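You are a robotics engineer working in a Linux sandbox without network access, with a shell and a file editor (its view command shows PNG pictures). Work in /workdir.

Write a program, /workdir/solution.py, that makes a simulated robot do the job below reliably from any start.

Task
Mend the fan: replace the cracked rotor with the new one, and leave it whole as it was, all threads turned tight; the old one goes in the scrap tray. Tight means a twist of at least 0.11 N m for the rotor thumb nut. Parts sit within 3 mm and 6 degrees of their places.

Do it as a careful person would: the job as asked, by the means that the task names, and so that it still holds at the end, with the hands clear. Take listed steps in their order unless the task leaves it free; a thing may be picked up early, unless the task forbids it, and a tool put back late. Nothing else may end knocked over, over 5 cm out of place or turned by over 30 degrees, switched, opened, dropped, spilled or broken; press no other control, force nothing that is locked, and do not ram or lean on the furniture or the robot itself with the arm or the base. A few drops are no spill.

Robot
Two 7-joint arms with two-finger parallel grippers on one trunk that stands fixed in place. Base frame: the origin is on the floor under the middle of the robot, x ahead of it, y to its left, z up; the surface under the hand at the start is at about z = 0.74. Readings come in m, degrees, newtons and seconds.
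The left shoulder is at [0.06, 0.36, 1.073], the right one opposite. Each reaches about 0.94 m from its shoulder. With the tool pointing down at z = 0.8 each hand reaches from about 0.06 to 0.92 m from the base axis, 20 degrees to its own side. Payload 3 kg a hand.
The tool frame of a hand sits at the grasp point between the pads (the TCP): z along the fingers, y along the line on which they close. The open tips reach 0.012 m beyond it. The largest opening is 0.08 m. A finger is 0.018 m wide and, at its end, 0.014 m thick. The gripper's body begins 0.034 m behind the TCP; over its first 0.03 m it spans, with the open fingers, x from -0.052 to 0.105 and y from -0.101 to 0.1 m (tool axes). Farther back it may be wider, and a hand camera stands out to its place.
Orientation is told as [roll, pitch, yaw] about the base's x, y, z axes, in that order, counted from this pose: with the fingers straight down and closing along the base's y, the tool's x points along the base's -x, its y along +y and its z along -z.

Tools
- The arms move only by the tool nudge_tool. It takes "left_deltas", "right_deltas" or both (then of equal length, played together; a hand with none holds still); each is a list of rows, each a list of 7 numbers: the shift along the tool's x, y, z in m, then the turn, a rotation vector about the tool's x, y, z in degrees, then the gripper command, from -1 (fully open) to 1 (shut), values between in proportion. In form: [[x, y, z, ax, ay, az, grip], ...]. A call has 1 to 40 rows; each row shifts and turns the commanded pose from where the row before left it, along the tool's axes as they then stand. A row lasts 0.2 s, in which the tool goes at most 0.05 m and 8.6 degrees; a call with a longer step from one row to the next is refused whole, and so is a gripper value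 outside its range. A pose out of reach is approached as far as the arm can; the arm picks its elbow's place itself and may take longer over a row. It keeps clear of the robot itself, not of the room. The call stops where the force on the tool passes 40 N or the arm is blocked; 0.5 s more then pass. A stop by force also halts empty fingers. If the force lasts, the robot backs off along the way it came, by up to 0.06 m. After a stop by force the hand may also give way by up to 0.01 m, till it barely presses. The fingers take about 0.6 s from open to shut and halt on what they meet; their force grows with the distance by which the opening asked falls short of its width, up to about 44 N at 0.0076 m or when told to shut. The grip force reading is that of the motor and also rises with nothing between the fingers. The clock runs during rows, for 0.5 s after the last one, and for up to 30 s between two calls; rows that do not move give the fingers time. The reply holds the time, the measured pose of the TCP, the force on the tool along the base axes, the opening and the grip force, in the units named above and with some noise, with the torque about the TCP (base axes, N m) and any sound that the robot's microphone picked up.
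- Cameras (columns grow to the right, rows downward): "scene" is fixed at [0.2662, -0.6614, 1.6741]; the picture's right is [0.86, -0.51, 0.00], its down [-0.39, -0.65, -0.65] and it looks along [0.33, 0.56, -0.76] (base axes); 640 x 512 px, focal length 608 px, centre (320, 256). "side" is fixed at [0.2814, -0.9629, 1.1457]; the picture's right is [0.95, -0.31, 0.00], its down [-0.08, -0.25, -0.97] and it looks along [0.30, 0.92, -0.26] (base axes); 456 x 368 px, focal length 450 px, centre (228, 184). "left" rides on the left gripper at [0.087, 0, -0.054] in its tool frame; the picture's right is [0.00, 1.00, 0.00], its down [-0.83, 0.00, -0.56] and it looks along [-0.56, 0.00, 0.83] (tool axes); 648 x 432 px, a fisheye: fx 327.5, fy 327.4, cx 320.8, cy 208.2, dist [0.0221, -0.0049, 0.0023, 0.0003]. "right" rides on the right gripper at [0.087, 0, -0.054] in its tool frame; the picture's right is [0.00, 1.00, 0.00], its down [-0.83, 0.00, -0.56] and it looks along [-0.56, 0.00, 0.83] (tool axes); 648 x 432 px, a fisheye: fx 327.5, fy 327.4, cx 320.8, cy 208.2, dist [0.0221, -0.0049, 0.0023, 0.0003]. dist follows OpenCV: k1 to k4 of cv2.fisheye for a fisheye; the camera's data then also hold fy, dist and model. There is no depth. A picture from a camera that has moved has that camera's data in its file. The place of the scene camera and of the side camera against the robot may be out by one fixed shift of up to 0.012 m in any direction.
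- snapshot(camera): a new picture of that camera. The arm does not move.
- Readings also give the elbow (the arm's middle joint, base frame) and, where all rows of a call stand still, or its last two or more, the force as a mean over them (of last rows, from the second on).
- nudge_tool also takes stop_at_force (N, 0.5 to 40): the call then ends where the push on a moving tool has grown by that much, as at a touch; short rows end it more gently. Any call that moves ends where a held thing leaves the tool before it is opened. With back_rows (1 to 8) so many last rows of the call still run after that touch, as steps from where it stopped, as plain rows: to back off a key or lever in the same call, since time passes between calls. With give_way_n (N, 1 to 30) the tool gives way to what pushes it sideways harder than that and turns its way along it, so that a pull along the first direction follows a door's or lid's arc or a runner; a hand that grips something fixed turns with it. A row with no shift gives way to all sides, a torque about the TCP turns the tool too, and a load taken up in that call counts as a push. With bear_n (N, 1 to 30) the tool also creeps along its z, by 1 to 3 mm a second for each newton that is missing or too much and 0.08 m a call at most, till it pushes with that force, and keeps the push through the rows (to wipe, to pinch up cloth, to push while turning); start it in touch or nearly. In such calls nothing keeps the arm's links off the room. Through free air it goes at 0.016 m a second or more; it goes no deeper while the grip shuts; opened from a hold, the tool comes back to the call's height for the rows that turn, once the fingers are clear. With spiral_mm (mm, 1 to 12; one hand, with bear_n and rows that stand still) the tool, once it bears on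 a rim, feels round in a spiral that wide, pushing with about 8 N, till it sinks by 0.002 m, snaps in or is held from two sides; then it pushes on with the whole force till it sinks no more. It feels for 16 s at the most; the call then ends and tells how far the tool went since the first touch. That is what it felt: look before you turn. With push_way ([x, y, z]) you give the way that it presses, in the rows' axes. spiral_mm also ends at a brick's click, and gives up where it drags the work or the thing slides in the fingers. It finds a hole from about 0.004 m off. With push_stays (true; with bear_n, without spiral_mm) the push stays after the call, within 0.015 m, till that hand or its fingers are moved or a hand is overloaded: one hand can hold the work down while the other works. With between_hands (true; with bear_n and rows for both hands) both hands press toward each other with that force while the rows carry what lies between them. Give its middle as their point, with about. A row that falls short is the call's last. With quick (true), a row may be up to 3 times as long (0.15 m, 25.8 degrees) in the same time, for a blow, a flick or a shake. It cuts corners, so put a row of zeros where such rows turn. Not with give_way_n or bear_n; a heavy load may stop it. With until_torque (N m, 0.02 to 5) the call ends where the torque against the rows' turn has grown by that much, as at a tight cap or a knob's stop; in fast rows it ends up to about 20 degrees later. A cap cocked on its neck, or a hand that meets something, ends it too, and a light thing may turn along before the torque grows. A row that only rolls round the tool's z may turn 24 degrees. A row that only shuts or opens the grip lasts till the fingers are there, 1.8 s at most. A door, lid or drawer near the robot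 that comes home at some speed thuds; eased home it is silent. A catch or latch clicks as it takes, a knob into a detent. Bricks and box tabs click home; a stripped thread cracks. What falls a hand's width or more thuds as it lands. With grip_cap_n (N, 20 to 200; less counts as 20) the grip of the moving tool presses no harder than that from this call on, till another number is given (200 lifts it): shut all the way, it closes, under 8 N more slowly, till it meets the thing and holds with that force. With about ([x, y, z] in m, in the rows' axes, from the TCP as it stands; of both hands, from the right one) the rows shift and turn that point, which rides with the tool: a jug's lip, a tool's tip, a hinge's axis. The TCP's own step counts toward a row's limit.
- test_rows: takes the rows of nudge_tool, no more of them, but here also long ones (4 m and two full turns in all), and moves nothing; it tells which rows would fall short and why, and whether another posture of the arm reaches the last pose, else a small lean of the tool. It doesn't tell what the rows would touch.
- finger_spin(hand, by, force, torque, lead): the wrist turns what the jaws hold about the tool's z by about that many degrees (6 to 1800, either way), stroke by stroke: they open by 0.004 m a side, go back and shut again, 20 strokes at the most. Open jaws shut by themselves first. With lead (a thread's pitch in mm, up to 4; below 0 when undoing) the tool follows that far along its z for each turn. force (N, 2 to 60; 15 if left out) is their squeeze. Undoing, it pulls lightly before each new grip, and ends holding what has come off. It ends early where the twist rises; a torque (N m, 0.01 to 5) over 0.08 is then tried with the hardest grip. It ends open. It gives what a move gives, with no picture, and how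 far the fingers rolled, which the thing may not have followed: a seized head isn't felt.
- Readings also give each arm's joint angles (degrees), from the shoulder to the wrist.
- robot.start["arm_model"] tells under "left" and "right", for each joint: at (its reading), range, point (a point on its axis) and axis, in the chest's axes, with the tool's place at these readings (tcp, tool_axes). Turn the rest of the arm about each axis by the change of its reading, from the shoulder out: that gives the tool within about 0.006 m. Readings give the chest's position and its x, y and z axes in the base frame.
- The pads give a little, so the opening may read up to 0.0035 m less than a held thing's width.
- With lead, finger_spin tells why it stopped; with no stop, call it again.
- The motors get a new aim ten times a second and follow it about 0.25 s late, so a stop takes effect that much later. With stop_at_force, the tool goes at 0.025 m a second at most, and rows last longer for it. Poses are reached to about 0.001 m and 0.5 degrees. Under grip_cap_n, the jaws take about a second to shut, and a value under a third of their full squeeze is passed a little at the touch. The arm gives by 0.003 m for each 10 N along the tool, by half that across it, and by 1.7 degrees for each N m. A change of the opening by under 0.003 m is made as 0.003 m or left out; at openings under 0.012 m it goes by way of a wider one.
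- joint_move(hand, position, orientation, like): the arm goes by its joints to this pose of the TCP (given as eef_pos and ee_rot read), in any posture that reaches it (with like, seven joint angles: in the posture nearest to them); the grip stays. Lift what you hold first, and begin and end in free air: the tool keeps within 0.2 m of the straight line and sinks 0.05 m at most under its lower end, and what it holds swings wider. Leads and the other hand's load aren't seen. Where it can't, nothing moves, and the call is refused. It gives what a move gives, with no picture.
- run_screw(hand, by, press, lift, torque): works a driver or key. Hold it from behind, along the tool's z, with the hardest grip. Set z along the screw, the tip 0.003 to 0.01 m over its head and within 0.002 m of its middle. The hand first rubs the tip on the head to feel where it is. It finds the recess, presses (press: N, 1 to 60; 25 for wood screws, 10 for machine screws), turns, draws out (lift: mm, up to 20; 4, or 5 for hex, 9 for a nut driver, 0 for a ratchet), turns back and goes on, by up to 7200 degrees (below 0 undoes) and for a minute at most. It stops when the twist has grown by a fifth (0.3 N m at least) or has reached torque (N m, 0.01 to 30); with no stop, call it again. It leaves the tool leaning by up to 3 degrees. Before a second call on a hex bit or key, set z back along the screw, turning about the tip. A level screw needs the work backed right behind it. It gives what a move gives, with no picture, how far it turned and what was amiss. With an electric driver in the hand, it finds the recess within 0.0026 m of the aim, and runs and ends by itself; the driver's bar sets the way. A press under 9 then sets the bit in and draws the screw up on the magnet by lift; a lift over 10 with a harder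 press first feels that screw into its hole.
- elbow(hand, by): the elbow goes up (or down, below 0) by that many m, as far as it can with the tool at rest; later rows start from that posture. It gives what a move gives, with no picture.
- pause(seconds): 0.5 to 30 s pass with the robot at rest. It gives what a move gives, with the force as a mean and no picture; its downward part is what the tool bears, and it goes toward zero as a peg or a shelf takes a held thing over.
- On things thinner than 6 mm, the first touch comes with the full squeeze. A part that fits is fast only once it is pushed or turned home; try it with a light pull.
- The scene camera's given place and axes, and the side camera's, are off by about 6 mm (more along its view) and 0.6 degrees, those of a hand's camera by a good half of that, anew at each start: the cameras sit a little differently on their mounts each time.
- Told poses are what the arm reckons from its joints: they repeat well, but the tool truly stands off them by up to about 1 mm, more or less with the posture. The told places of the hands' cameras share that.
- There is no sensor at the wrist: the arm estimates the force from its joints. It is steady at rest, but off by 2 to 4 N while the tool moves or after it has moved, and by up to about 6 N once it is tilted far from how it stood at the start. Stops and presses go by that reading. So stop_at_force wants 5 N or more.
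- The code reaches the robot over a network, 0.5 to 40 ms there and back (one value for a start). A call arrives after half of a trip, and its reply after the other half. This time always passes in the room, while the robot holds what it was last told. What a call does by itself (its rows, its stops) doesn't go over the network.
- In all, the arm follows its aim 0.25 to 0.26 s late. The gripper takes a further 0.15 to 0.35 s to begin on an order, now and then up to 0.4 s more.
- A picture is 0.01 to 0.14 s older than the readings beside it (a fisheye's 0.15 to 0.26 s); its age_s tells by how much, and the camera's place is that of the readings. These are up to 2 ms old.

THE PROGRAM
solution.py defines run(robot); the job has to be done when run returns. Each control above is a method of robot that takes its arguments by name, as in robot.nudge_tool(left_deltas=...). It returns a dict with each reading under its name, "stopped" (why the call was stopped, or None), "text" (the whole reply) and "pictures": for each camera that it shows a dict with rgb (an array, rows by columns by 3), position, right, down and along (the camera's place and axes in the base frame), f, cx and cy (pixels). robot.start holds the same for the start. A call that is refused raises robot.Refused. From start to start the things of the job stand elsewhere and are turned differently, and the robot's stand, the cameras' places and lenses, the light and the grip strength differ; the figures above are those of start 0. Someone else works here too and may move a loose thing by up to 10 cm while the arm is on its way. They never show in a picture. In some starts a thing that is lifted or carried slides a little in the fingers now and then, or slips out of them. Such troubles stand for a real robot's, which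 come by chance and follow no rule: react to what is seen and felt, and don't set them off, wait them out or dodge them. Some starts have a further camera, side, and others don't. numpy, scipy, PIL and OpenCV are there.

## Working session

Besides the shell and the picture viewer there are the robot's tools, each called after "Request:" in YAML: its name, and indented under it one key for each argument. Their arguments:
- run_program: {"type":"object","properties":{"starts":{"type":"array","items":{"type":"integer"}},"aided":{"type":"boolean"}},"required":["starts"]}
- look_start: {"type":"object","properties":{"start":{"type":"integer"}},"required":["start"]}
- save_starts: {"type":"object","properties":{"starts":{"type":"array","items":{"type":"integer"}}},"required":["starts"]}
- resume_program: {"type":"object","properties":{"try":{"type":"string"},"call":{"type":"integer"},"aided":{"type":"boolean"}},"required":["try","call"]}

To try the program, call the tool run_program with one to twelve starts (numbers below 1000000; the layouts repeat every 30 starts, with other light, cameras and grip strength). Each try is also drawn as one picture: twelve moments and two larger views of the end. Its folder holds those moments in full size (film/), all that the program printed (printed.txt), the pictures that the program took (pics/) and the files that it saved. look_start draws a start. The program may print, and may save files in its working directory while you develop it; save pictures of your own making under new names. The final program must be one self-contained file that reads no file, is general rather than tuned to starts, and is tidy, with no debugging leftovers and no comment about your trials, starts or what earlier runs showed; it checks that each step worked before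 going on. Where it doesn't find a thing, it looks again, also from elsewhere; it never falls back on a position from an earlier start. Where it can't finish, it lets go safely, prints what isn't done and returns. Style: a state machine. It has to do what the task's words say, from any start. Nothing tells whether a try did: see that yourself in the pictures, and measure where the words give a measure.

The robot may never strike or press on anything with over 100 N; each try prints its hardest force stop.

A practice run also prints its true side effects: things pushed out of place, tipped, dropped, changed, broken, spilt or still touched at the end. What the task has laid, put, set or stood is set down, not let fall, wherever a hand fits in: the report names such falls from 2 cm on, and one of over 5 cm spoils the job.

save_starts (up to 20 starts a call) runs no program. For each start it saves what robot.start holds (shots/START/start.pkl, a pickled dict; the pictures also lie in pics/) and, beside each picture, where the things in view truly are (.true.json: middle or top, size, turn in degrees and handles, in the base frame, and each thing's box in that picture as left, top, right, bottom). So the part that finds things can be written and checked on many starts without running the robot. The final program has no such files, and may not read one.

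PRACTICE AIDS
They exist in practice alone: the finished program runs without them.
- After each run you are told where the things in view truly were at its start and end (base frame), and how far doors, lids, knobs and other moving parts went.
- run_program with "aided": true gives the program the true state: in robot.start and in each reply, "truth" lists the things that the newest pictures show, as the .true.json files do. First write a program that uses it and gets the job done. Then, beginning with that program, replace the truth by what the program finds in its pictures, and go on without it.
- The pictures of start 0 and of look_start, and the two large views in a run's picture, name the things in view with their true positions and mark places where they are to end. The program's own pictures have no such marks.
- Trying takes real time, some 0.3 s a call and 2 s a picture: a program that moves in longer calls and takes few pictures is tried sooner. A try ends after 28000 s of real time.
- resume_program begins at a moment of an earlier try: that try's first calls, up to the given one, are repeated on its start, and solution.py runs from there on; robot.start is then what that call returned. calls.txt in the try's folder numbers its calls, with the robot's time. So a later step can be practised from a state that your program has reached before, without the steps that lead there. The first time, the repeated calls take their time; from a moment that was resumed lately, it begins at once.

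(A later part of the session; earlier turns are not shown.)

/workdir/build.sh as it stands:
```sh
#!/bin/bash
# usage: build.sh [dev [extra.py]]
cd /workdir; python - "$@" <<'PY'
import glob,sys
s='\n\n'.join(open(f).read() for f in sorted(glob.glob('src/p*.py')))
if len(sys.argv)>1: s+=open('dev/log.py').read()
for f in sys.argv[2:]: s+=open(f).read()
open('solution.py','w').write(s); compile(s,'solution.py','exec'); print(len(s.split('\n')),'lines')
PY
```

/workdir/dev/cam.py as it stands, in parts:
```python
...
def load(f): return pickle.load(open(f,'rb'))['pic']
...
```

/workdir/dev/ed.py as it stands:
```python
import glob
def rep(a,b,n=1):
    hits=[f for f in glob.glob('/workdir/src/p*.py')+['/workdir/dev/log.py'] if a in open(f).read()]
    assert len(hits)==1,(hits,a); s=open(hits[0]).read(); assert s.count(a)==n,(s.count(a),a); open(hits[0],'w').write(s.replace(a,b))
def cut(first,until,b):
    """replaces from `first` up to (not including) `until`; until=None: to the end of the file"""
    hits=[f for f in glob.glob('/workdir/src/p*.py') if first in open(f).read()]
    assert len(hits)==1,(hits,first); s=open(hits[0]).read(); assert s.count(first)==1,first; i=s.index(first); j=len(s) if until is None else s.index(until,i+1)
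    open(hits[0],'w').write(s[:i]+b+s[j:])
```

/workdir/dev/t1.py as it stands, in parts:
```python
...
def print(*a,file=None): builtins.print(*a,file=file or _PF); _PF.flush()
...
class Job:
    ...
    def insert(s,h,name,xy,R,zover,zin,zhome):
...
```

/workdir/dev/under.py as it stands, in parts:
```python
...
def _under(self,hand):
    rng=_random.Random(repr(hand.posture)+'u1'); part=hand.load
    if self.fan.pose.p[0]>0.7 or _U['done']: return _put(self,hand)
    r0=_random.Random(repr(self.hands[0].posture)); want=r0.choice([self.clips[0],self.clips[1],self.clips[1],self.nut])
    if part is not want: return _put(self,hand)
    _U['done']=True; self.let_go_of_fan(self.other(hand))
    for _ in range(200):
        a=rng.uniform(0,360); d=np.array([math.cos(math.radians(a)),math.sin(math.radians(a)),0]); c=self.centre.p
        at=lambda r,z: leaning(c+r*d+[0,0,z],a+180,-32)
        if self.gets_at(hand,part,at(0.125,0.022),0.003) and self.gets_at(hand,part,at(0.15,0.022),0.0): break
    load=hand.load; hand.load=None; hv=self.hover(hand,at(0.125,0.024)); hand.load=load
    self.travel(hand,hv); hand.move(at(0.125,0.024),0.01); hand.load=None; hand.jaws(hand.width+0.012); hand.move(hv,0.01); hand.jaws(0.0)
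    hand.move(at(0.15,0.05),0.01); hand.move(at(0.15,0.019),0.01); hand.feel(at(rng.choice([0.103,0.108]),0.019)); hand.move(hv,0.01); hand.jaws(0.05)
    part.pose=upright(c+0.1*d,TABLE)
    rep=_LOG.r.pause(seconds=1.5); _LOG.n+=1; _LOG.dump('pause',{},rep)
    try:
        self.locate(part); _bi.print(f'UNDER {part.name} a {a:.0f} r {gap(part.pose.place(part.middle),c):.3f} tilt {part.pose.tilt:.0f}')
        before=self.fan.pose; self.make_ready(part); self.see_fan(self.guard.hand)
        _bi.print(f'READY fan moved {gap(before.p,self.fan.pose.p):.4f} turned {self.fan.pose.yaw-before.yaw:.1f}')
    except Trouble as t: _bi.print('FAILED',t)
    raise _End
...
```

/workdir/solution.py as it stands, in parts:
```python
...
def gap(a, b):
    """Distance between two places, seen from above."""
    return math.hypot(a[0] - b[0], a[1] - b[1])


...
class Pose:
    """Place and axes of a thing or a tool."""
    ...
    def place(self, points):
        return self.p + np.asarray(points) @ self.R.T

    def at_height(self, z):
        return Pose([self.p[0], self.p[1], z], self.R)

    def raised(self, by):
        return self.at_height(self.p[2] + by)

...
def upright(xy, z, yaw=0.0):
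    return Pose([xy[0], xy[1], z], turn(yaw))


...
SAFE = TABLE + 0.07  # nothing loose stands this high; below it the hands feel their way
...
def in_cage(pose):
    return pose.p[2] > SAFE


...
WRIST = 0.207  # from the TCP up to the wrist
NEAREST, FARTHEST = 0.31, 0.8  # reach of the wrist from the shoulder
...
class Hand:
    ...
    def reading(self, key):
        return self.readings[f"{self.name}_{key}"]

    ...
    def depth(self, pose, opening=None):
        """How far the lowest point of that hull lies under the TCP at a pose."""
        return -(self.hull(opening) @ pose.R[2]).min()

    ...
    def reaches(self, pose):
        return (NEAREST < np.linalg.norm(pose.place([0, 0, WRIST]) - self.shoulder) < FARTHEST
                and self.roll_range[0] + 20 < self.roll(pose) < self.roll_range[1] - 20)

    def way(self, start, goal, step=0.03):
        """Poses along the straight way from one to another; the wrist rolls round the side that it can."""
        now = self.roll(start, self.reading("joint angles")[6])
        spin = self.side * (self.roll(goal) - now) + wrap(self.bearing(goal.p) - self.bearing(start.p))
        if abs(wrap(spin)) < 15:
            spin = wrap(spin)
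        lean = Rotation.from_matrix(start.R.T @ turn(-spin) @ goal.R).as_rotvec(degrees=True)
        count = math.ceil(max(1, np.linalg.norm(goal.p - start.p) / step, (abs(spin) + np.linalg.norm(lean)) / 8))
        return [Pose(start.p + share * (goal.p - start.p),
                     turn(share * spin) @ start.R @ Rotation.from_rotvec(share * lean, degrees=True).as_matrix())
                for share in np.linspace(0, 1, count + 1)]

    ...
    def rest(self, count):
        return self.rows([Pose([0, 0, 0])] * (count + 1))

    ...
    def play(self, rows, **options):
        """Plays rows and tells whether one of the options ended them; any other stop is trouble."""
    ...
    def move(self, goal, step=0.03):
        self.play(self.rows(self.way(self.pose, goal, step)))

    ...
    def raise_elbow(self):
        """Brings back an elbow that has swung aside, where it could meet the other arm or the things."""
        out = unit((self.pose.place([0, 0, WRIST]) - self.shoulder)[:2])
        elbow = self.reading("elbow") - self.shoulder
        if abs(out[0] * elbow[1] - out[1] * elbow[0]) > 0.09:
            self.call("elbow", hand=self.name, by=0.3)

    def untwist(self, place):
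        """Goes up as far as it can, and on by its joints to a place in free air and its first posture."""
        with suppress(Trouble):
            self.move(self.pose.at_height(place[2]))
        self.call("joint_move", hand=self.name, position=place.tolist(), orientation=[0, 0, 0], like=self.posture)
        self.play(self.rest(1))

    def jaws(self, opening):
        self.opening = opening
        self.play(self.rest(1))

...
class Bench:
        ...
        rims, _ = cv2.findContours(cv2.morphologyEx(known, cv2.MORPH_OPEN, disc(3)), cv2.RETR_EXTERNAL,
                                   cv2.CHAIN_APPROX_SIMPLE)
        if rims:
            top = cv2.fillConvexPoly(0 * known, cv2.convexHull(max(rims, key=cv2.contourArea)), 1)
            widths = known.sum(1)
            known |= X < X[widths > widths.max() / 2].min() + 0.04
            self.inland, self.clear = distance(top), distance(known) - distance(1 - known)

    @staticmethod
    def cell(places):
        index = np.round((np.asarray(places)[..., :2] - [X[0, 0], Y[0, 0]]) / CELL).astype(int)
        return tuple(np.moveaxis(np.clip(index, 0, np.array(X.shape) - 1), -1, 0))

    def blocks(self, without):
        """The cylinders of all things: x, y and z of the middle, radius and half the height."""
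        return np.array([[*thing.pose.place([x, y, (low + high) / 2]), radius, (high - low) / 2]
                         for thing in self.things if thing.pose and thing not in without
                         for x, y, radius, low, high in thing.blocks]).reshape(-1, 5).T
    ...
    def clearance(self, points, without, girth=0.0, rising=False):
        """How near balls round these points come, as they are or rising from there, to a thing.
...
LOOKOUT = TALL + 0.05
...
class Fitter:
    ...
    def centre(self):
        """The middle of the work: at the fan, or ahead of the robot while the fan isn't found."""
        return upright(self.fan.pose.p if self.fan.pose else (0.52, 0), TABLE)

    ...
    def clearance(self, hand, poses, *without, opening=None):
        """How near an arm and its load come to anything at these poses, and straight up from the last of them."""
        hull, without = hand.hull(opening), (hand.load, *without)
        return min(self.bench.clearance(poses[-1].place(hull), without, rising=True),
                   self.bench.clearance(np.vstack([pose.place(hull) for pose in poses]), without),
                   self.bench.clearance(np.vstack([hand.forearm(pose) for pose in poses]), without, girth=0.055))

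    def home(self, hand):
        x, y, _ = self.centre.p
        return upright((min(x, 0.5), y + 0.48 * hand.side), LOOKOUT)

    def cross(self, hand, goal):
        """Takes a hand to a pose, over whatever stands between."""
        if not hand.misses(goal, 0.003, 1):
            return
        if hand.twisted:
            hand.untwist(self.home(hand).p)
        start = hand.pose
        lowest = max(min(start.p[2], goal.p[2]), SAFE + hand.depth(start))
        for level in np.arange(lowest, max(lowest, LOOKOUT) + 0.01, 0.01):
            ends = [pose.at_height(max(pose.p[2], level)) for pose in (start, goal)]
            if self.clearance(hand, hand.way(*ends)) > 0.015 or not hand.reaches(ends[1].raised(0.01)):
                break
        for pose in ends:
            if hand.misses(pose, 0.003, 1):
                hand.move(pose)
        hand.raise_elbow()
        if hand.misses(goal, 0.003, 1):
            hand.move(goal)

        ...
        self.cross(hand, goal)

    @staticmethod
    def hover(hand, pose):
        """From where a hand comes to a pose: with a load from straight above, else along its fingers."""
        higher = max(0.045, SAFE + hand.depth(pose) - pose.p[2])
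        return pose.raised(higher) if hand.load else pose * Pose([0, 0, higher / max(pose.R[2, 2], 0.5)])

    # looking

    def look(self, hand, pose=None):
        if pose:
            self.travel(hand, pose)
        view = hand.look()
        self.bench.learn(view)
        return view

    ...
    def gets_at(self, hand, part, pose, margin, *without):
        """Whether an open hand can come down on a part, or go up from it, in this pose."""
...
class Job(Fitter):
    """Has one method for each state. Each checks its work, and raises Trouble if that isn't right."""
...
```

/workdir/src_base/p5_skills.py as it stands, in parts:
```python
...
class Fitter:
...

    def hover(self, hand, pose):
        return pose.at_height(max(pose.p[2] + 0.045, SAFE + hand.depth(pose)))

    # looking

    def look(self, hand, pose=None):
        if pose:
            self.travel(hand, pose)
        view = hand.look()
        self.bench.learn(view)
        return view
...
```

```bash
cd /workdir/runs && sed -n '/^> 128 /,/^> 147 /p' 038_start148/log.txt | grep -v "^#.*\(square\|confirm\|regard\)" | cut -c1-150 | head -52
```

```text
> 128 nudge left_=(2, [0.0, 0.0, 0.0, 0.0, 0.0, 0.0], 1.0) 
>   t 183.4 l [0.7611, 0.1197, 0.9026] [0.1, 0.0, -89.9] F [-4.1, -0.9, 1.3] Mz 0.05 w 0.0172 j7 -59.3
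> 129 snaps camer=left pic30
#   grasp -> True  sup 0.87 pic30
> 130 nudge left_=(7, [0.0, 0.0, -0.027, 0.0, 0.0, 0.0], 1.0) 
>   t 185.4 l [0.7612, 0.1197, 0.9296] [0.1, 0.0, -89.9] F [-1.9, -0.9, 0.1] Mz 0.03 w 0.0172 j7 -59.7
! 130 heard: pop
> 131 nudge left_=(4, [0.1077, 0.0002, -0.0174, 0.1, 0.0003, -0.2951], 1.0) 
>   t 186.7 l [0.7608, 0.2273, 0.9476] [-0.2, 0.2, -89.4] F [-1.6, -1.1, 0.7] Mz 0.1 w 0.0172 j7 -67.6
#  put_aside left [call 131 t 186.7]
#   choose_place -> (0.6200 0.2300 0.7556 y-89.4 t0.0)   pic30
> 132 nudge left_=(7, [0.0039, -0.1405, 0.1222, -0.2, -0.2, -0.0003], 1.0) 
>   t 188.8 l [0.6202, 0.2297, 0.8251] [-0.1, -0.1, -89.4] F [-0.4, 1.5, 2.9] Mz 0.22 w 0.0172 j7 -59.1
> 133 nudge left_=(2, [0.0, 0.0, 0.0, 0.0, 0.0, 0.0], 1.0) 
>   t 189.7 l [0.6202, 0.2298, 0.8251] [-0.2, -0.1, -89.4] F [-0.9, 1.9, 2.0] Mz 0.26 w 0.0172 j7 -59.2
> 134 snaps camer=left pic31
#   set_down left 0.7400 [call 134 t 189.7]
> 135 nudge left_=(19, [0.0001, 0.0003, 0.075, 0.0, 0.0, 0.0], 1.0) stop_=6 
>   t 194.4 l [0.6207, 0.2303, 0.7554] [-0.1, -0.1, -89.4] F [-2.4, 1.9, 3.7] Mz 0.07 w 0.0172 j7 -55.5
! 135 stopped in row 19 (left hand): the force on the tool changed by as much as was asked; the commanded pose now lies on the row's line, as far alon
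#    lower -> 0.0003   pic31
#    withdraw left [call 135 t 194.4]
> 136 nudge left_=(2, [0.0, 0.0, 0.0, 0.0, 0.0, 0.0], 1.0) 
>   t 195.3 l [0.6206, 0.2302, 0.7554] [-0.1, -0.1, -89.4] F [-2.2, 2.0, 3.7] Mz 0.07 w 0.0172 j7 -55.5
> 137 nudge left_=(1, [0.0, 0.0, 0.0, 0.0, 0.0, 0.0], 0.02) 
>   t 196.8 l [0.6202, 0.23, 0.7547] [-0.1, -0.1, -89.4] F [-2.1, 1.5, 2.8] Mz 0.19 w 0.0394 j7 -55.4
> 138 nudge left_=(4, [-0.0001, -0.0001, -0.05, 0.0, 0.0, 0.0], 0.02) 
>   t 198.2 l [0.62, 0.2301, 0.8055] [-0.1, -0.1, -89.4] F [-2.6, 0.5, 0.1] Mz 0.19 w 0.0394 j7 -58.1
#   set_down -> True   pic31
#  withdraw right [call 138 t 198.2]
> 139 nudge right=(2, [0.0, 0.0, 0.0, 0.0, 0.0, 0.0], 1.0) 
>   t 199.1 r [0.7624, 0.0001, 0.9425] [-0.4, -14.3, 90.8] F [-5.8, -2.2, 24.5] Mz -0.03 w 0.0421 j7 -64.5
> 140 nudge right=(2, [-0.0017, -0.0, -0.0066, 0.0, 0.0, 0.0], 1.0) 
>   t 200.0 r [0.7623, 0.0002, 0.9425] [-0.4, -14.2, 90.8] F [-2.6, -0.9, 14.7] Mz -0.03 w 0.0421 j7 -64.5
> 141 nudge right=(1, [-0.0009, -0.0, -0.0037, 0.0, 0.0, 0.0], 1.0) 
>   t 200.8 r [0.7623, 0.0002, 0.9425] [-0.4, -14.2, 90.8] F [-0.9, 0.0, 8.8] Mz -0.04 w 0.0421 j7 -64.5
> 142 nudge right=(1, [-0.0005, -0.0, -0.002, 0.0, 0.0, 0.0], 1.0) 
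>   t 201.5 r [0.7623, 0.0002, 0.9425] [-0.4, -14.2, 90.8] F [-0.2, 0.3, 5.7] Mz -0.05 w 0.0421 j7 -64.4
> 143 nudge right=(1, [0.0, 0.0, 0.0, 0.0, 0.0, 0.0], -0.6) 
>   t 203.1 r [0.7621, 0.0001, 0.9424] [-0.4, -14.1, 90.8] F [0.1, -0.6, -1.6] Mz -0.03 w 0.0644 j7 -64.4
> 144 nudge right=(4, [-0.0122, -0.0003, -0.0485, 0.0, 0.0, 0.0], -0.6) 
>   t 204.4 r [0.7622, -0.0005, 0.9869] [0.3, -13.9, 90.6] F [-0.9, 1.0, -2.3] Mz 0.02 w 0.0644 j7 -63.8
#lift_guard [call 144 t 204.4]
# remove guard [call 144 t 204.4]
#  take_off guard [call 144 t 204.4]
#   sits guard -> True (-0.0011 -0.0001 0.0000 y-0.2 t0.0)  pic31
#   see_fan left [call 144 t 204.4]
> 145 nudge right=(19, [0.4632, -0.1158, -0.1369, 11.2345, 13.6617, 89.7508], -0.6) 
>   t 209.0 r [0.4995, -0.4819, 1.0592] [0.2, 0.0, 0.1] F [0.7, -0.4, -3.0] Mz -0.16 w 0.0644 j7 -15.9
> 146 nudge left_=(1, [-0.0, -0.0, -0.0171, 0.0, 0.0, 0.0], 0.02) 
>   t 210.5 l [0.6204, 0.23, 0.8228] [-0.1, -0.1, -89.4] F [-1.6, -0.4, -0.4] Mz 0.11 w 0.0394 j7 -59.2
> 147 nudge left_=(12, [-0.2405, -0.043, -0.165, -0.1782, 0.0215, -89.7951], 0.02) 
```

```bash
cd /workdir/runs && ctx(){ n=$(grep -n -E "$2" $1/log.txt | sed -n "${5:-1}p" | cut -d: -f1); echo "== $1"; sed -n "$((n-$3)),$((n+$4))p" $1/log.txt | cut -c1-200; }; ctx 038_start3 "its limit" 6 0; ctx 038_start11 "its limit" 6 0; ctx 038_start5 "fell short" 7 22 | grep -v "^#"; ctx 038_start1 "joint_move was" 9 0
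```

```text
== 038_start3
> 134 nudge right=(4, [-0.0123, -0.0004, -0.0484, 0.0, 0.0, 0.0], -0.61) 
>   t 185.8 r [0.5114, 0.0505, 0.9897] [0.2, -14.1, 90.9] F [0.0, 0.5, -2.0] Mz -0.12 w 0.0641 j7 -57.5
> 135 nudge right=(17, [0.3146, -0.2804, -0.1219, 11.3276, 13.9359, 90.011], -0.61) 
>   t 191.8 r [0.499, -0.4309, 1.0604] [-0.1, -0.1, -0.3] F [-1.1, 1.5, -0.5] Mz -0.04 w 0.0641 j7 -9.0
> 136 nudge left_=(25, [0.0002, 0.268, 0.0809, 44.7792, -31.908, 154.7762], 1.0) 
>   t 194.9 l [0.5424, 0.1131, 0.9072] [1.5, -13.8, -162.4] F [0.3, -0.5, -0.1] Mz 0.18 w 0.0172 j7 -143.0
! 136 stopped in row 13 (left hand): the force on the tool passed its limit at 48 N (the readings are from after the stop); the commanded pose is now the measured one
== 038_start11
> 86 nudge left_=(4, [-0.0123, 0.0001, -0.0485, 0.0, 0.0, 0.0], -0.61) 
>   t 115.9 l [0.5597, -0.0033, 0.9923] [-0.2, -14.1, -89.7] F [-0.6, -2.2, 0.3] Mz 0.16 w 0.0642 j7 -61.9
> 87 nudge left_=(17, [0.344, 0.2546, -0.122, -11.1806, 13.9382, -88.8231], -0.61) 
>   t 121.3 l [0.5007, 0.4799, 1.0597] [0.0, -0.2, -0.1] F [-0.7, -3.1, 2.4] Mz 0.17 w 0.0642 j7 -15.7
> 88 nudge right=(25, [-0.0022, -0.2701, 0.0803, -43.8386, -31.9663, -152.8832], 1.0) 
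>   t 124.6 r [0.595, -0.0565, 0.9063] [-2.3, -14.1, 164.6] F [0.4, 2.4, -0.4] Mz 0.12 w 0.0172 j7 -135.8
! 88 stopped in row 13 (right hand): the force on the tool passed its limit at 46 N (the readings are from after the stop); the commanded pose is now the measured one
== 038_start5
> 88 nudge left_=(4, [-0.012, 0.0006, -0.0485, 0.0, 0.0, 0.0], -0.6) 
>   t 118.9 l [0.5604, 0.0978, 0.9916] [0.3, -14.2, -89.0] F [0.3, -0.2, 0.1] Mz 0.04 w 0.0643 j7 -75.3
> 89 nudge left_=(17, [0.3424, 0.2569, -0.1222, -10.6744, 14.416, -88.056], -0.6) 
>   t 124.1 l [0.5015, 0.5815, 1.061] [-0.1, 0.1, -0.2] F [0.7, -0.5, 0.9] Mz 0.09 w 0.0643 j7 -26.1
> 90 nudge right=(15, [-0.0275, -0.2302, 0.1124, -21.7598, -32.0062, -76.5045], 1.0) 
>   t 127.4 r [0.6926, 0.0386, 0.8485] [-0.2, -26.5, 156.4] F [-0.1, 0.4, 0.2] Mz 0.13 w 0.0173 j7 -125.9
! 90 right hand out of reach, approached as far as the arm can: row 13 (row 13: the arm is stretched; short by 0.012 m and 4.0 degrees)
> 91 pause secon=0.5 
> 92 nudge right=(7, [-0.08, -0.0008, -0.1612, 0.0, 0.0, 0.0], 1.0) 
>   t 131.1 r [0.691, 0.0375, 0.934] [-0.3, -26.4, 156.3] F [0.8, -0.5, 0.7] Mz 0.05 w 0.0173 j7 -124.8
! 92 right hand out of reach, approached as far as the arm can: row 4 (row 4: the arm is stretched; short by 0.017 m and 0.0 degrees)
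> 93 pause secon=0.5 
> 94 nudge right=(4, [-0.0422, -0.0004, -0.0849, 0.0, 0.0, 0.0], 1.0) 
>   t 134.5 r [0.6887, 0.0369, 0.9575] [-0.5, -25.9, 156.5] F [-0.3, -0.6, -0.1] Mz 0.04 w 0.0173 j7 -124.6
! 94 right hand out of reach, approached as far as the arm can: row 2 (row 2: the arm is stretched; short by 0.024 m and 0.0 degrees)
> 95 pause secon=0.5 
== 038_start1
! 241 every row is in reach
> 242 test_ left_=(7, [0.0224, 0.2073, 0.0659, 39.887, -0.1109, 63.5141], 1.0) 
! 242 every row is in reach
> 243 test_ left_=(11, [0.2617, 0.3383, -0.0832, 71.6821, -0.1997, 114.3969], 1.0) 
! 243 every row is in reach
#   choose_place -> (0.7000 0.5500 0.7577 y-144.8 t32.0)   pic51
> 244 nudge left_=(8, [-0.1245, 0.0007, -0.1992, 0.0, 0.0, 0.0], 1.0) 
>   t 545.7 l [0.4148, 0.0807, 1.0604] [0.1, -32.0, -10.0] F [0.6, -1.2, 0.3] Mz 0.28 w 0.0268 j7 85.4
> 245 joint hand=left posit=[0.5, 0.529718753801372, 1.06] orien=[0, 0, 0] like=[4.2, -26.4, 5.4, 140.1, 2.6, 66.1, 7.9] 
#  put_aside TROUBLE joint_move was refused: it found no way there; nothing moved 
```

```bash
cd /workdir/runs && sed -n '/make_ready left clip/,$p' 038_start2/log.txt | grep -E "^(#|!)" | grep -v "square_grasp\|every row" | cut -c1-180 | head -32; python - <<'E'
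import json
for l in open('/workdir/runs/038_start1/log.jsonl'):
    d=json.loads(l)
    if d.get('n') in (222,228,232,236,239,244): print(d['n'],d.get('call'),d.get('left_joint angles'),d.get('left_eef_pos'),d.get('left_ee_rot'))
E
grep -E "choose_grasp|examine ->" 038_start1/log.txt | cut -c1-150
```

```text
#  make_ready left clip [call 155 t 220.4]
#   locate left clip [call 155 t 220.4]
#    examine left clip (0.4707 0.0267 0.7400 y0.0 t0.0) [call 155 t 220.4]
#    examine -> True (0.4707 0.0267 0.7400 y-0.0 t0.0) err -2.3 -0.3 0.0 sup 0.84 pic36
#   choose_grasp left clip -> [left (0.4707 0.0267 0.7597 y-70.7 t32.0)]   pic36
#   pick_up left left clip (0.4707 0.0267 0.7597 y-70.7 t32.0) [call 165 t 235.6]
#    grasp left left clip (0.4707 0.0267 0.7597 y-70.7 t32.0) [call 165 t 235.6]
#     straddle left left clip (0.4707 0.0267 0.7597 y-70.7 t32.0) [call 165 t 235.6]
#      confirm left clip -> True (0.4714 0.0271 0.7400 y0.1 t0.0) err -1.6 0.1 0.0 sup 0.72 pic37
! 170 stopped in row 5 (left hand): the force on the tool changed by as much as was asked; the commanded pose now lies on the row's line, as far along as the tool got
! 171 stopped in row 2 (left hand): the force on the tool changed by as much as was asked; the commanded pose now lies on the row's line, as far along as the tool got
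#     straddle -> False  sup 0.72 pic37
#    grasp -> False  sup 0.72 pic37
#   pick_up -> False  sup 0.72 pic37
#   locate left clip [call 172 t 265.6]
#    examine left clip (0.4714 0.0271 0.7400 y0.1 t0.0) [call 172 t 265.6]
#    examine -> True (0.4706 0.0265 0.7400 y0.1 t0.0) err -2.4 -0.5 0.0 sup 0.86 pic40
#   choose_grasp left clip -> [left (0.4672 0.0290 0.7571 y-36.6 t32.0)]   pic40
#   pick_up left left clip (0.4672 0.0290 0.7571 y-36.6 t32.0) [call 185 t 282.5]
#    grasp left left clip (0.4672 0.0290 0.7571 y-36.6 t32.0) [call 185 t 282.5]
#     straddle left left clip (0.4672 0.0290 0.7571 y-36.6 t32.0) [call 185 t 282.5]
#      confirm left clip -> True (0.4709 0.0270 0.7400 y0.0 t0.0) err -2.1 0.0 0.0 sup 0.85 pic41
! 190 stopped in row 5 (left hand): the force on the tool changed by as much as was asked; the commanded pose now lies on the row's line, as far along as the tool got
! 191 stopped in row 2 (left hand): the force on the tool changed by as much as was asked; the commanded pose now lies on the row's line, as far along as the tool got
#     straddle -> False  sup 0.85 pic41
#    grasp -> False  sup 0.85 pic41
#   pick_up -> False  sup 0.85 pic41
#   locate left clip [call 192 t 312.9]
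#    examine left clip (0.4709 0.0270 0.7400 y0.0 t0.0) [call 192 t 312.9]
#    examine -> True (0.4706 0.0262 0.7400 y0.0 t0.0) err -2.4 -0.8 0.0 sup 0.88 pic44
#   choose_grasp left clip -> None   pic44
#   make_room left clip [call 202 t 325.9]
222 nudge_tool [21.6, 1.7, 19.3, 140.2, -0.8, 38.0, 73.0] [0.4244, 0.0439, 0.9288] [-0.2, 0.0, 31.5]
228 snapshot None None None
232 nudge_tool [-43.9, 77.4, 67.3, 140.4, -134.3, 67.9, 100.1] [0.4655, 0.071, 0.7578] [0.2, -32.0, -10.0]
236 nudge_tool [-50.4, 72.8, 77.6, 150.7, -125.9, 71.9, 100.5] [0.4247, 0.0782, 0.8251] [0.2, -32.0, -10.0]
239 test_rows None None None
244 nudge_tool [-60.3, 72.7, 117.3, 149.9, -90.0, 84.6, 85.4] [0.4148, 0.0807, 1.0604] [0.1, -32.0, -10.0]
#   examine -> True (0.4673 0.0699 0.7400 y-28.3 t0.0) err 1.3 -1.1 0.0 sup 0.95 pic45
#   examine -> True (0.4676 0.0701 0.7400 y-28.3 t0.0) err 1.6 -0.9 0.0 sup 0.92 pic48
#  choose_grasp thumb nut -> [left (0.4635 0.0708 0.7571 y-9.7 t32.0)]   pic48
```

```bash
cd /workdir/runs && sed -n '/^> 169 /,/^> 172 /p;/^> 190 /,/^> 192 /p' 038_start2/log.txt | grep "^>" | cut -c1-140
```

```text
> 169 snaps camer=left pic37
> 170 nudge left_=(20, [-0.0001, 0.0018, 0.0775, -0.1112, -0.0998, 0.1426], 0.03) stop_=6 
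>   t 263.9 l [0.4588, 0.0594, 0.8165] [-0.1, -32.1, -70.4] F [-0.9, 4.2, 3.2] Mz -0.19 w 0.0385 j7 -134.5
> 171 nudge left_=(17, [0.0008, 0.0011, 0.0665, -0.0109, 0.1001, 0.1422], 0.03) stop_=6 
>   t 264.8 l [0.4589, 0.0593, 0.8167] [-0.1, -32.1, -70.4] F [1.2, 3.1, 0.4] Mz -0.06 w 0.0385 j7 -134.4
> 172 nudge left_=(1, [0.0008, 0.0004, -0.0102, 0.044, 0.1002, 0.2299], 0.03) 
> 190 nudge left_=(21, [0.0005, 0.0001, 0.0801, -0.0024, 0.1, -0.0038], 0.03) stop_=6 
>   t 311.2 l [0.4387, 0.0507, 0.8158] [-0.1, -32.3, -36.7] F [1.2, 4.0, 1.2] Mz -0.13 w 0.0385 j7 -26.6
> 191 nudge left_=(18, [0.001, 0.0003, 0.0687, -0.1024, 0.3, -0.0041], 0.03) stop_=6 
>   t 312.2 l [0.439, 0.0508, 0.8159] [0.0, -32.3, -36.7] F [0.6, 4.0, 1.3] Mz 0.02 w 0.0385 j7 -26.6
> 192 nudge left_=(1, [0.0009, -0.0007, -0.0113, -0.0446, 0.3, -0.0709], 0.03) 
```

```bash
cd /workdir/dev && python - <<'E'
import sys; sys.path.insert(0,'/workdir/dev')
from ed import *
rep('''            ends = [pose.at_height(max(pose.p[2], level)) for pose in (start, goal)]
            if self.clearance(hand, hand.way(*ends)) > 0.015 or not hand.reaches(ends[1].raised(0.01)):
                break
''','''            ends = [pose.at_height(max(pose.p[2], min(level, hand.ceiling(pose)))) for pose in (start, goal)]
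            if self.clearance(hand, hand.way(*ends)) > 0.015:
                break
''')
rep('''    def way(self, start, goal, step=0.03):''','''    def ceiling(self, pose):
        """How high the hand can rise from a pose."""
        wrist = pose.place([0, 0, WRIST]) - self.shoulder
        return pose.p[2] - wrist[2] + math.sqrt(max(FARTHEST ** 2 - wrist[:2] @ wrist[:2], 0))

    def way(self, start, goal, step=0.03):''')
cut('    def untwist(self, place):','    def jaws(self','''    def untwist(self, home):
        """Goes up, and on by its joints to a pose in free air and its first posture; failing that, from that pose."""
        for pose in (self.pose.at_height(home.p[2]), home):
            with suppress(Trouble):
                self.move(pose)
            with suppress(Trouble):
                self.call("joint_move", hand=self.name, position=home.p.tolist(), orientation=[0, 0, 0],
                          like=self.posture)
                break
        self.play(self.rest(1))

''')
rep('hand.untwist(self.home(hand).p)','hand.untwist(self.home(hand))')
cut('''    @staticmethod
    def hover''','    # looking','''    def hover(self, hand, pose):
        """From where a hand comes to a pose: along its fingers, flatter under the cage; with a load from above."""
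        higher = max(0.045, SAFE + hand.depth(pose) - pose.p[2])
        if hand.load:
            return pose.raised(higher)
        back = higher * pose.R[:, 2] / max(pose.R[2, 2], 0.5)
        under = not in_cage(pose) and gap(pose.p, self.centre.p) < self.fan.radius
        return Pose(pose.p + back + under * back * [1, 1, 0], pose.R)

''')
s=open('/workdir/dev/under.py').read()
s=s.replace("        if self.gets_at(hand,part,at(0.125,0.022),0.003) and self.gets_at(hand,part,at(0.15,0.022),0.0): break\n    load=hand.load; hand.load=None; hv=self.hover(hand,at(0.125,0.024)); hand.load=load",
"        hand.load=None; ok=self.gets_at(hand,part,at(0.115,0.022),0.003) and self.gets_at(hand,part,at(0.15,0.022),0.0); hv=self.hover(hand,at(0.125,0.024)); hand.load=part\n        if ok: break")
open('/workdir/dev/under.py','w').write(s)
E
cat > /tmp/res.py <<'E'

def run(robot):
    import pickle
    robot.start.setdefault('arm_model',pickle.load(open('/workdir/shots/17/start.pkl','rb'))['arm_model'])
    job=Job(robot); h=job.hands[1]; h.posture=[4.2,-26.4,5.4,140.1,2.6,66.1,7.9]; h.opening=0
    call=h.call
    def spy(c,**k):
        try: r=call(c,**k)
        except Trouble as t: print(c,t); raise
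        print(c,np.round(h.pose.p,3),round(h.pose.tilt),h.reading('joint angles'),h.reading('elbow'),h.width,re.findall('out of reach.*',r['text'])); return r
    h.call=spy
    h.untwist(upright((0.5,0.53),LOOKOUT))
E
cd ..; ./build.sh; cat /tmp/res.py >> solution.py
```

```text
1724 lines
```

Request:
resume_program:
  try: "038_start1"
  call: 243
  aided: true

```text
start 1: the program ran to its end; ended at 551 s after 5 calls; force stops 0; side effects: tfan nut is still touched; picture: runs/039_start1/film.png
truly, at the start (base frame, m): new rotor middle [0.69, 0.392, 0.757], turned -14.0 degrees; fan guard middle [0.56, 0.05, 0.912], turned -90.0 degrees; rotor thumb nut middle [0.56, 0.05, 0.904], turned -90.0 degrees; guard clip middle [0.56, 0.168, 0.897], turned -90.0 degrees; guard clip middle [0.56, -0.068, 0.897], turned -90.0 degrees; cracked rotor middle [0.56, 0.043, 0.877], turned -90.0 degrees; tfan scrap top [0.578, -0.269, 0.744], turned -88.0 degrees; table fan middle [0.56, 0.05, 0.823], turned -90.0 degrees; scrap tray middle [0.578, -0.269, 0.751], turned -88.0 degrees
truly, at the end (base frame, m): new rotor middle [0.69, 0.392, 0.757], turned -14.0 degrees; fan guard middle [0.5, 0.56, 0.769], turned -87.0 degrees; rotor thumb nut middle [0.499, 0.53, 1.05], turned 27.0 degrees; guard clip middle [0.51, 0.31, 0.75], turned -90.0 degrees; guard clip middle [0.641, -0.478, 0.75], turned -135.0 degrees; cracked rotor middle [0.561, 0.043, 0.877], turned -90.0 degrees; tfan scrap top [0.578, -0.269, 0.744], turned -88.0 degrees; scrap tray middle [0.578, -0.269, 0.751], turned -88.0 degrees
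nudge_tool [0.414 0.081 1.06 ] 32 [-60.1, 73.0, 117.2, 150.0, -90.3, 84.9, 85.4] [0.2692, 0.5761, 1.2011] 0.0268 []
joint_move joint_move was refused: it found no way there; nothing moved
nudge_tool [0.5   0.53  1.058] 0 [-104.8, 78.4, 112.3, 127.5, -66.6, 100.0, 27.0] [0.0561, 0.673, 1.1669] 0.0264 []
joint_move joint_move was refused: it found no way there; nothing moved
nudge_tool [0.5   0.53  1.058] 0 [-104.9, 78.4, 112.3, 127.6, -66.7, 99.9, 27.0] [0.0561, 0.673, 1.1669] 0.0264 []
```

```bash
cd /workdir && cat >> /tmp/res.py <<'E'
    for _ in range(2): h.call('elbow',hand='left',by=0.3)
    for p,like in(((0.5,0.53,1.06),h.posture),((0.55,0.45,1.15),h.posture),((0.6,0.36,1.2),h.posture)):
        with suppress(Trouble): h.call('joint_move',hand='left',position=list(p),orientation=[0,0,0],like=like)
    for p in((0.75,0.4,1.06),(0.5,0.2,0.9),(0.5,0.53,1.06)):
        with suppress(Trouble): h.move(upright(p,p[2])); h.raise_elbow()
E
./build.sh; cat /tmp/res.py >> solution.py
```

```text
1724 lines
```

Request:
resume_program:
  try: "038_start1"
  call: 243
  aided: true

```text
start 1: the program ran to its end; ended at 571 s after 13 calls; force stops 0; side effects: tfan nut is still touched; picture: runs/040_start1/film.png
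truly, at the start (base frame, m): new rotor middle [0.69, 0.392, 0.757], turned -14.0 degrees; fan guard middle [0.56, 0.05, 0.912], turned -90.0 degrees; rotor thumb nut middle [0.56, 0.05, 0.904], turned -90.0 degrees; guard clip middle [0.56, 0.168, 0.897], turned -90.0 degrees; guard clip middle [0.56, -0.068, 0.897], turned -90.0 degrees; cracked rotor middle [0.56, 0.043, 0.877], turned -90.0 degrees; tfan scrap top [0.578, -0.269, 0.744], turned -88.0 degrees; table fan middle [0.56, 0.05, 0.823], turned -90.0 degrees; scrap tray middle [0.578, -0.269, 0.751], turned -88.0 degrees
truly, at the end (base frame, m): new rotor middle [0.69, 0.392, 0.757], turned -14.0 degrees; fan guard middle [0.5, 0.56, 0.769], turned -87.0 degrees; rotor thumb nut middle [0.497, 0.529, 1.052], turned 30.0 degrees; guard clip middle [0.51, 0.31, 0.75], turned -90.0 degrees; guard clip middle [0.641, -0.478, 0.75], turned -135.0 degrees; cracked rotor middle [0.561, 0.043, 0.877], turned -90.0 degrees; tfan scrap top [0.578, -0.269, 0.744], turned -88.0 degrees; scrap tray middle [0.578, -0.269, 0.751], turned -88.0 degrees
nudge_tool [0.414 0.081 1.06 ] 32 [-60.1, 73.0, 117.2, 149.9, -90.2, 85.0, 85.4] [0.2692, 0.5761, 1.2011] 0.0268 []
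joint_move joint_move was refused: it found no way there; nothing moved
nudge_tool [0.5   0.53  1.059] 0 [-104.8, 78.7, 112.5, 127.6, -67.0, 100.3, 27.3] [0.0561, 0.673, 1.1659] 0.0268 []
joint_move joint_move was refused: it found no way there; nothing moved
nudge_tool [0.5   0.53  1.059] 0 [-104.8, 78.7, 112.6, 127.7, -67.1, 100.2, 27.4] [0.0561, 0.673, 1.1659] 0.0268 []
elbow [0.501 0.529 1.059] 0 [-151.1, 18.1, 132.6, 133.7, -15.4, 59.6, -9.0] [0.05, 0.435, 1.3911] 0.0268 ['out of reach, approached as far as the arm can: row 1']
elbow [0.5   0.529 1.059] 0 [-151.0, 18.2, 132.6, 133.7, -15.5, 59.7, -8.9] [0.05, 0.435, 1.3911] 0.0268 ['out of reach, approached as far as the arm can: row 1']
joint_move [0.5  0.53 1.06] 0 [-6.2, -12.7, -14.3, 134.0, -3.4, 58.3, -18.7] [0.0661, 0.3809, 1.3988] 0.0268 []
joint_move [0.55 0.45 1.15] 0 [-11.6, -11.1, 1.2, 119.4, 0.1, 71.8, -10.2] [0.08, 0.3619, 1.3988] 0.0268 []
joint_move [0.6   0.361 1.2  ] 0 [-7.0, -4.3, 6.6, 104.6, 0.5, 79.6, -0.7] [0.1191, 0.358, 1.3942] 0.0268 []
nudge_tool [0.749 0.399 1.06 ] 0 [-3.1, 26.3, -0.1, 83.5, 0.0, 70.3, -3.0] [0.274, 0.3719, 1.3199] 0.0268 []
nudge_tool [0.5   0.201 0.9  ] 0 [10.6, 3.5, 9.2, 143.4, -1.0, 33.2, 20.4] [0.1569, 0.3289, 1.3829] 0.0264 []
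nudge_tool [0.499 0.53  1.06 ] 0 [-7.6, -12.9, -13.0, 134.4, -3.4, 57.9, -18.3] [0.0649, 0.3791, 1.3988] 0.0264 []
```

```bash
cd /workdir && python - <<'E'
import sys; sys.path.insert(0,'/workdir/dev')
from ed import *
rep('''            with suppress(Trouble):
                self.call("joint_move"''','''            with suppress(Trouble):
                self.raise_elbow()
                self.call("joint_move"''')
E
./build.sh dev dev/under.py
```

```text
1844 lines
```

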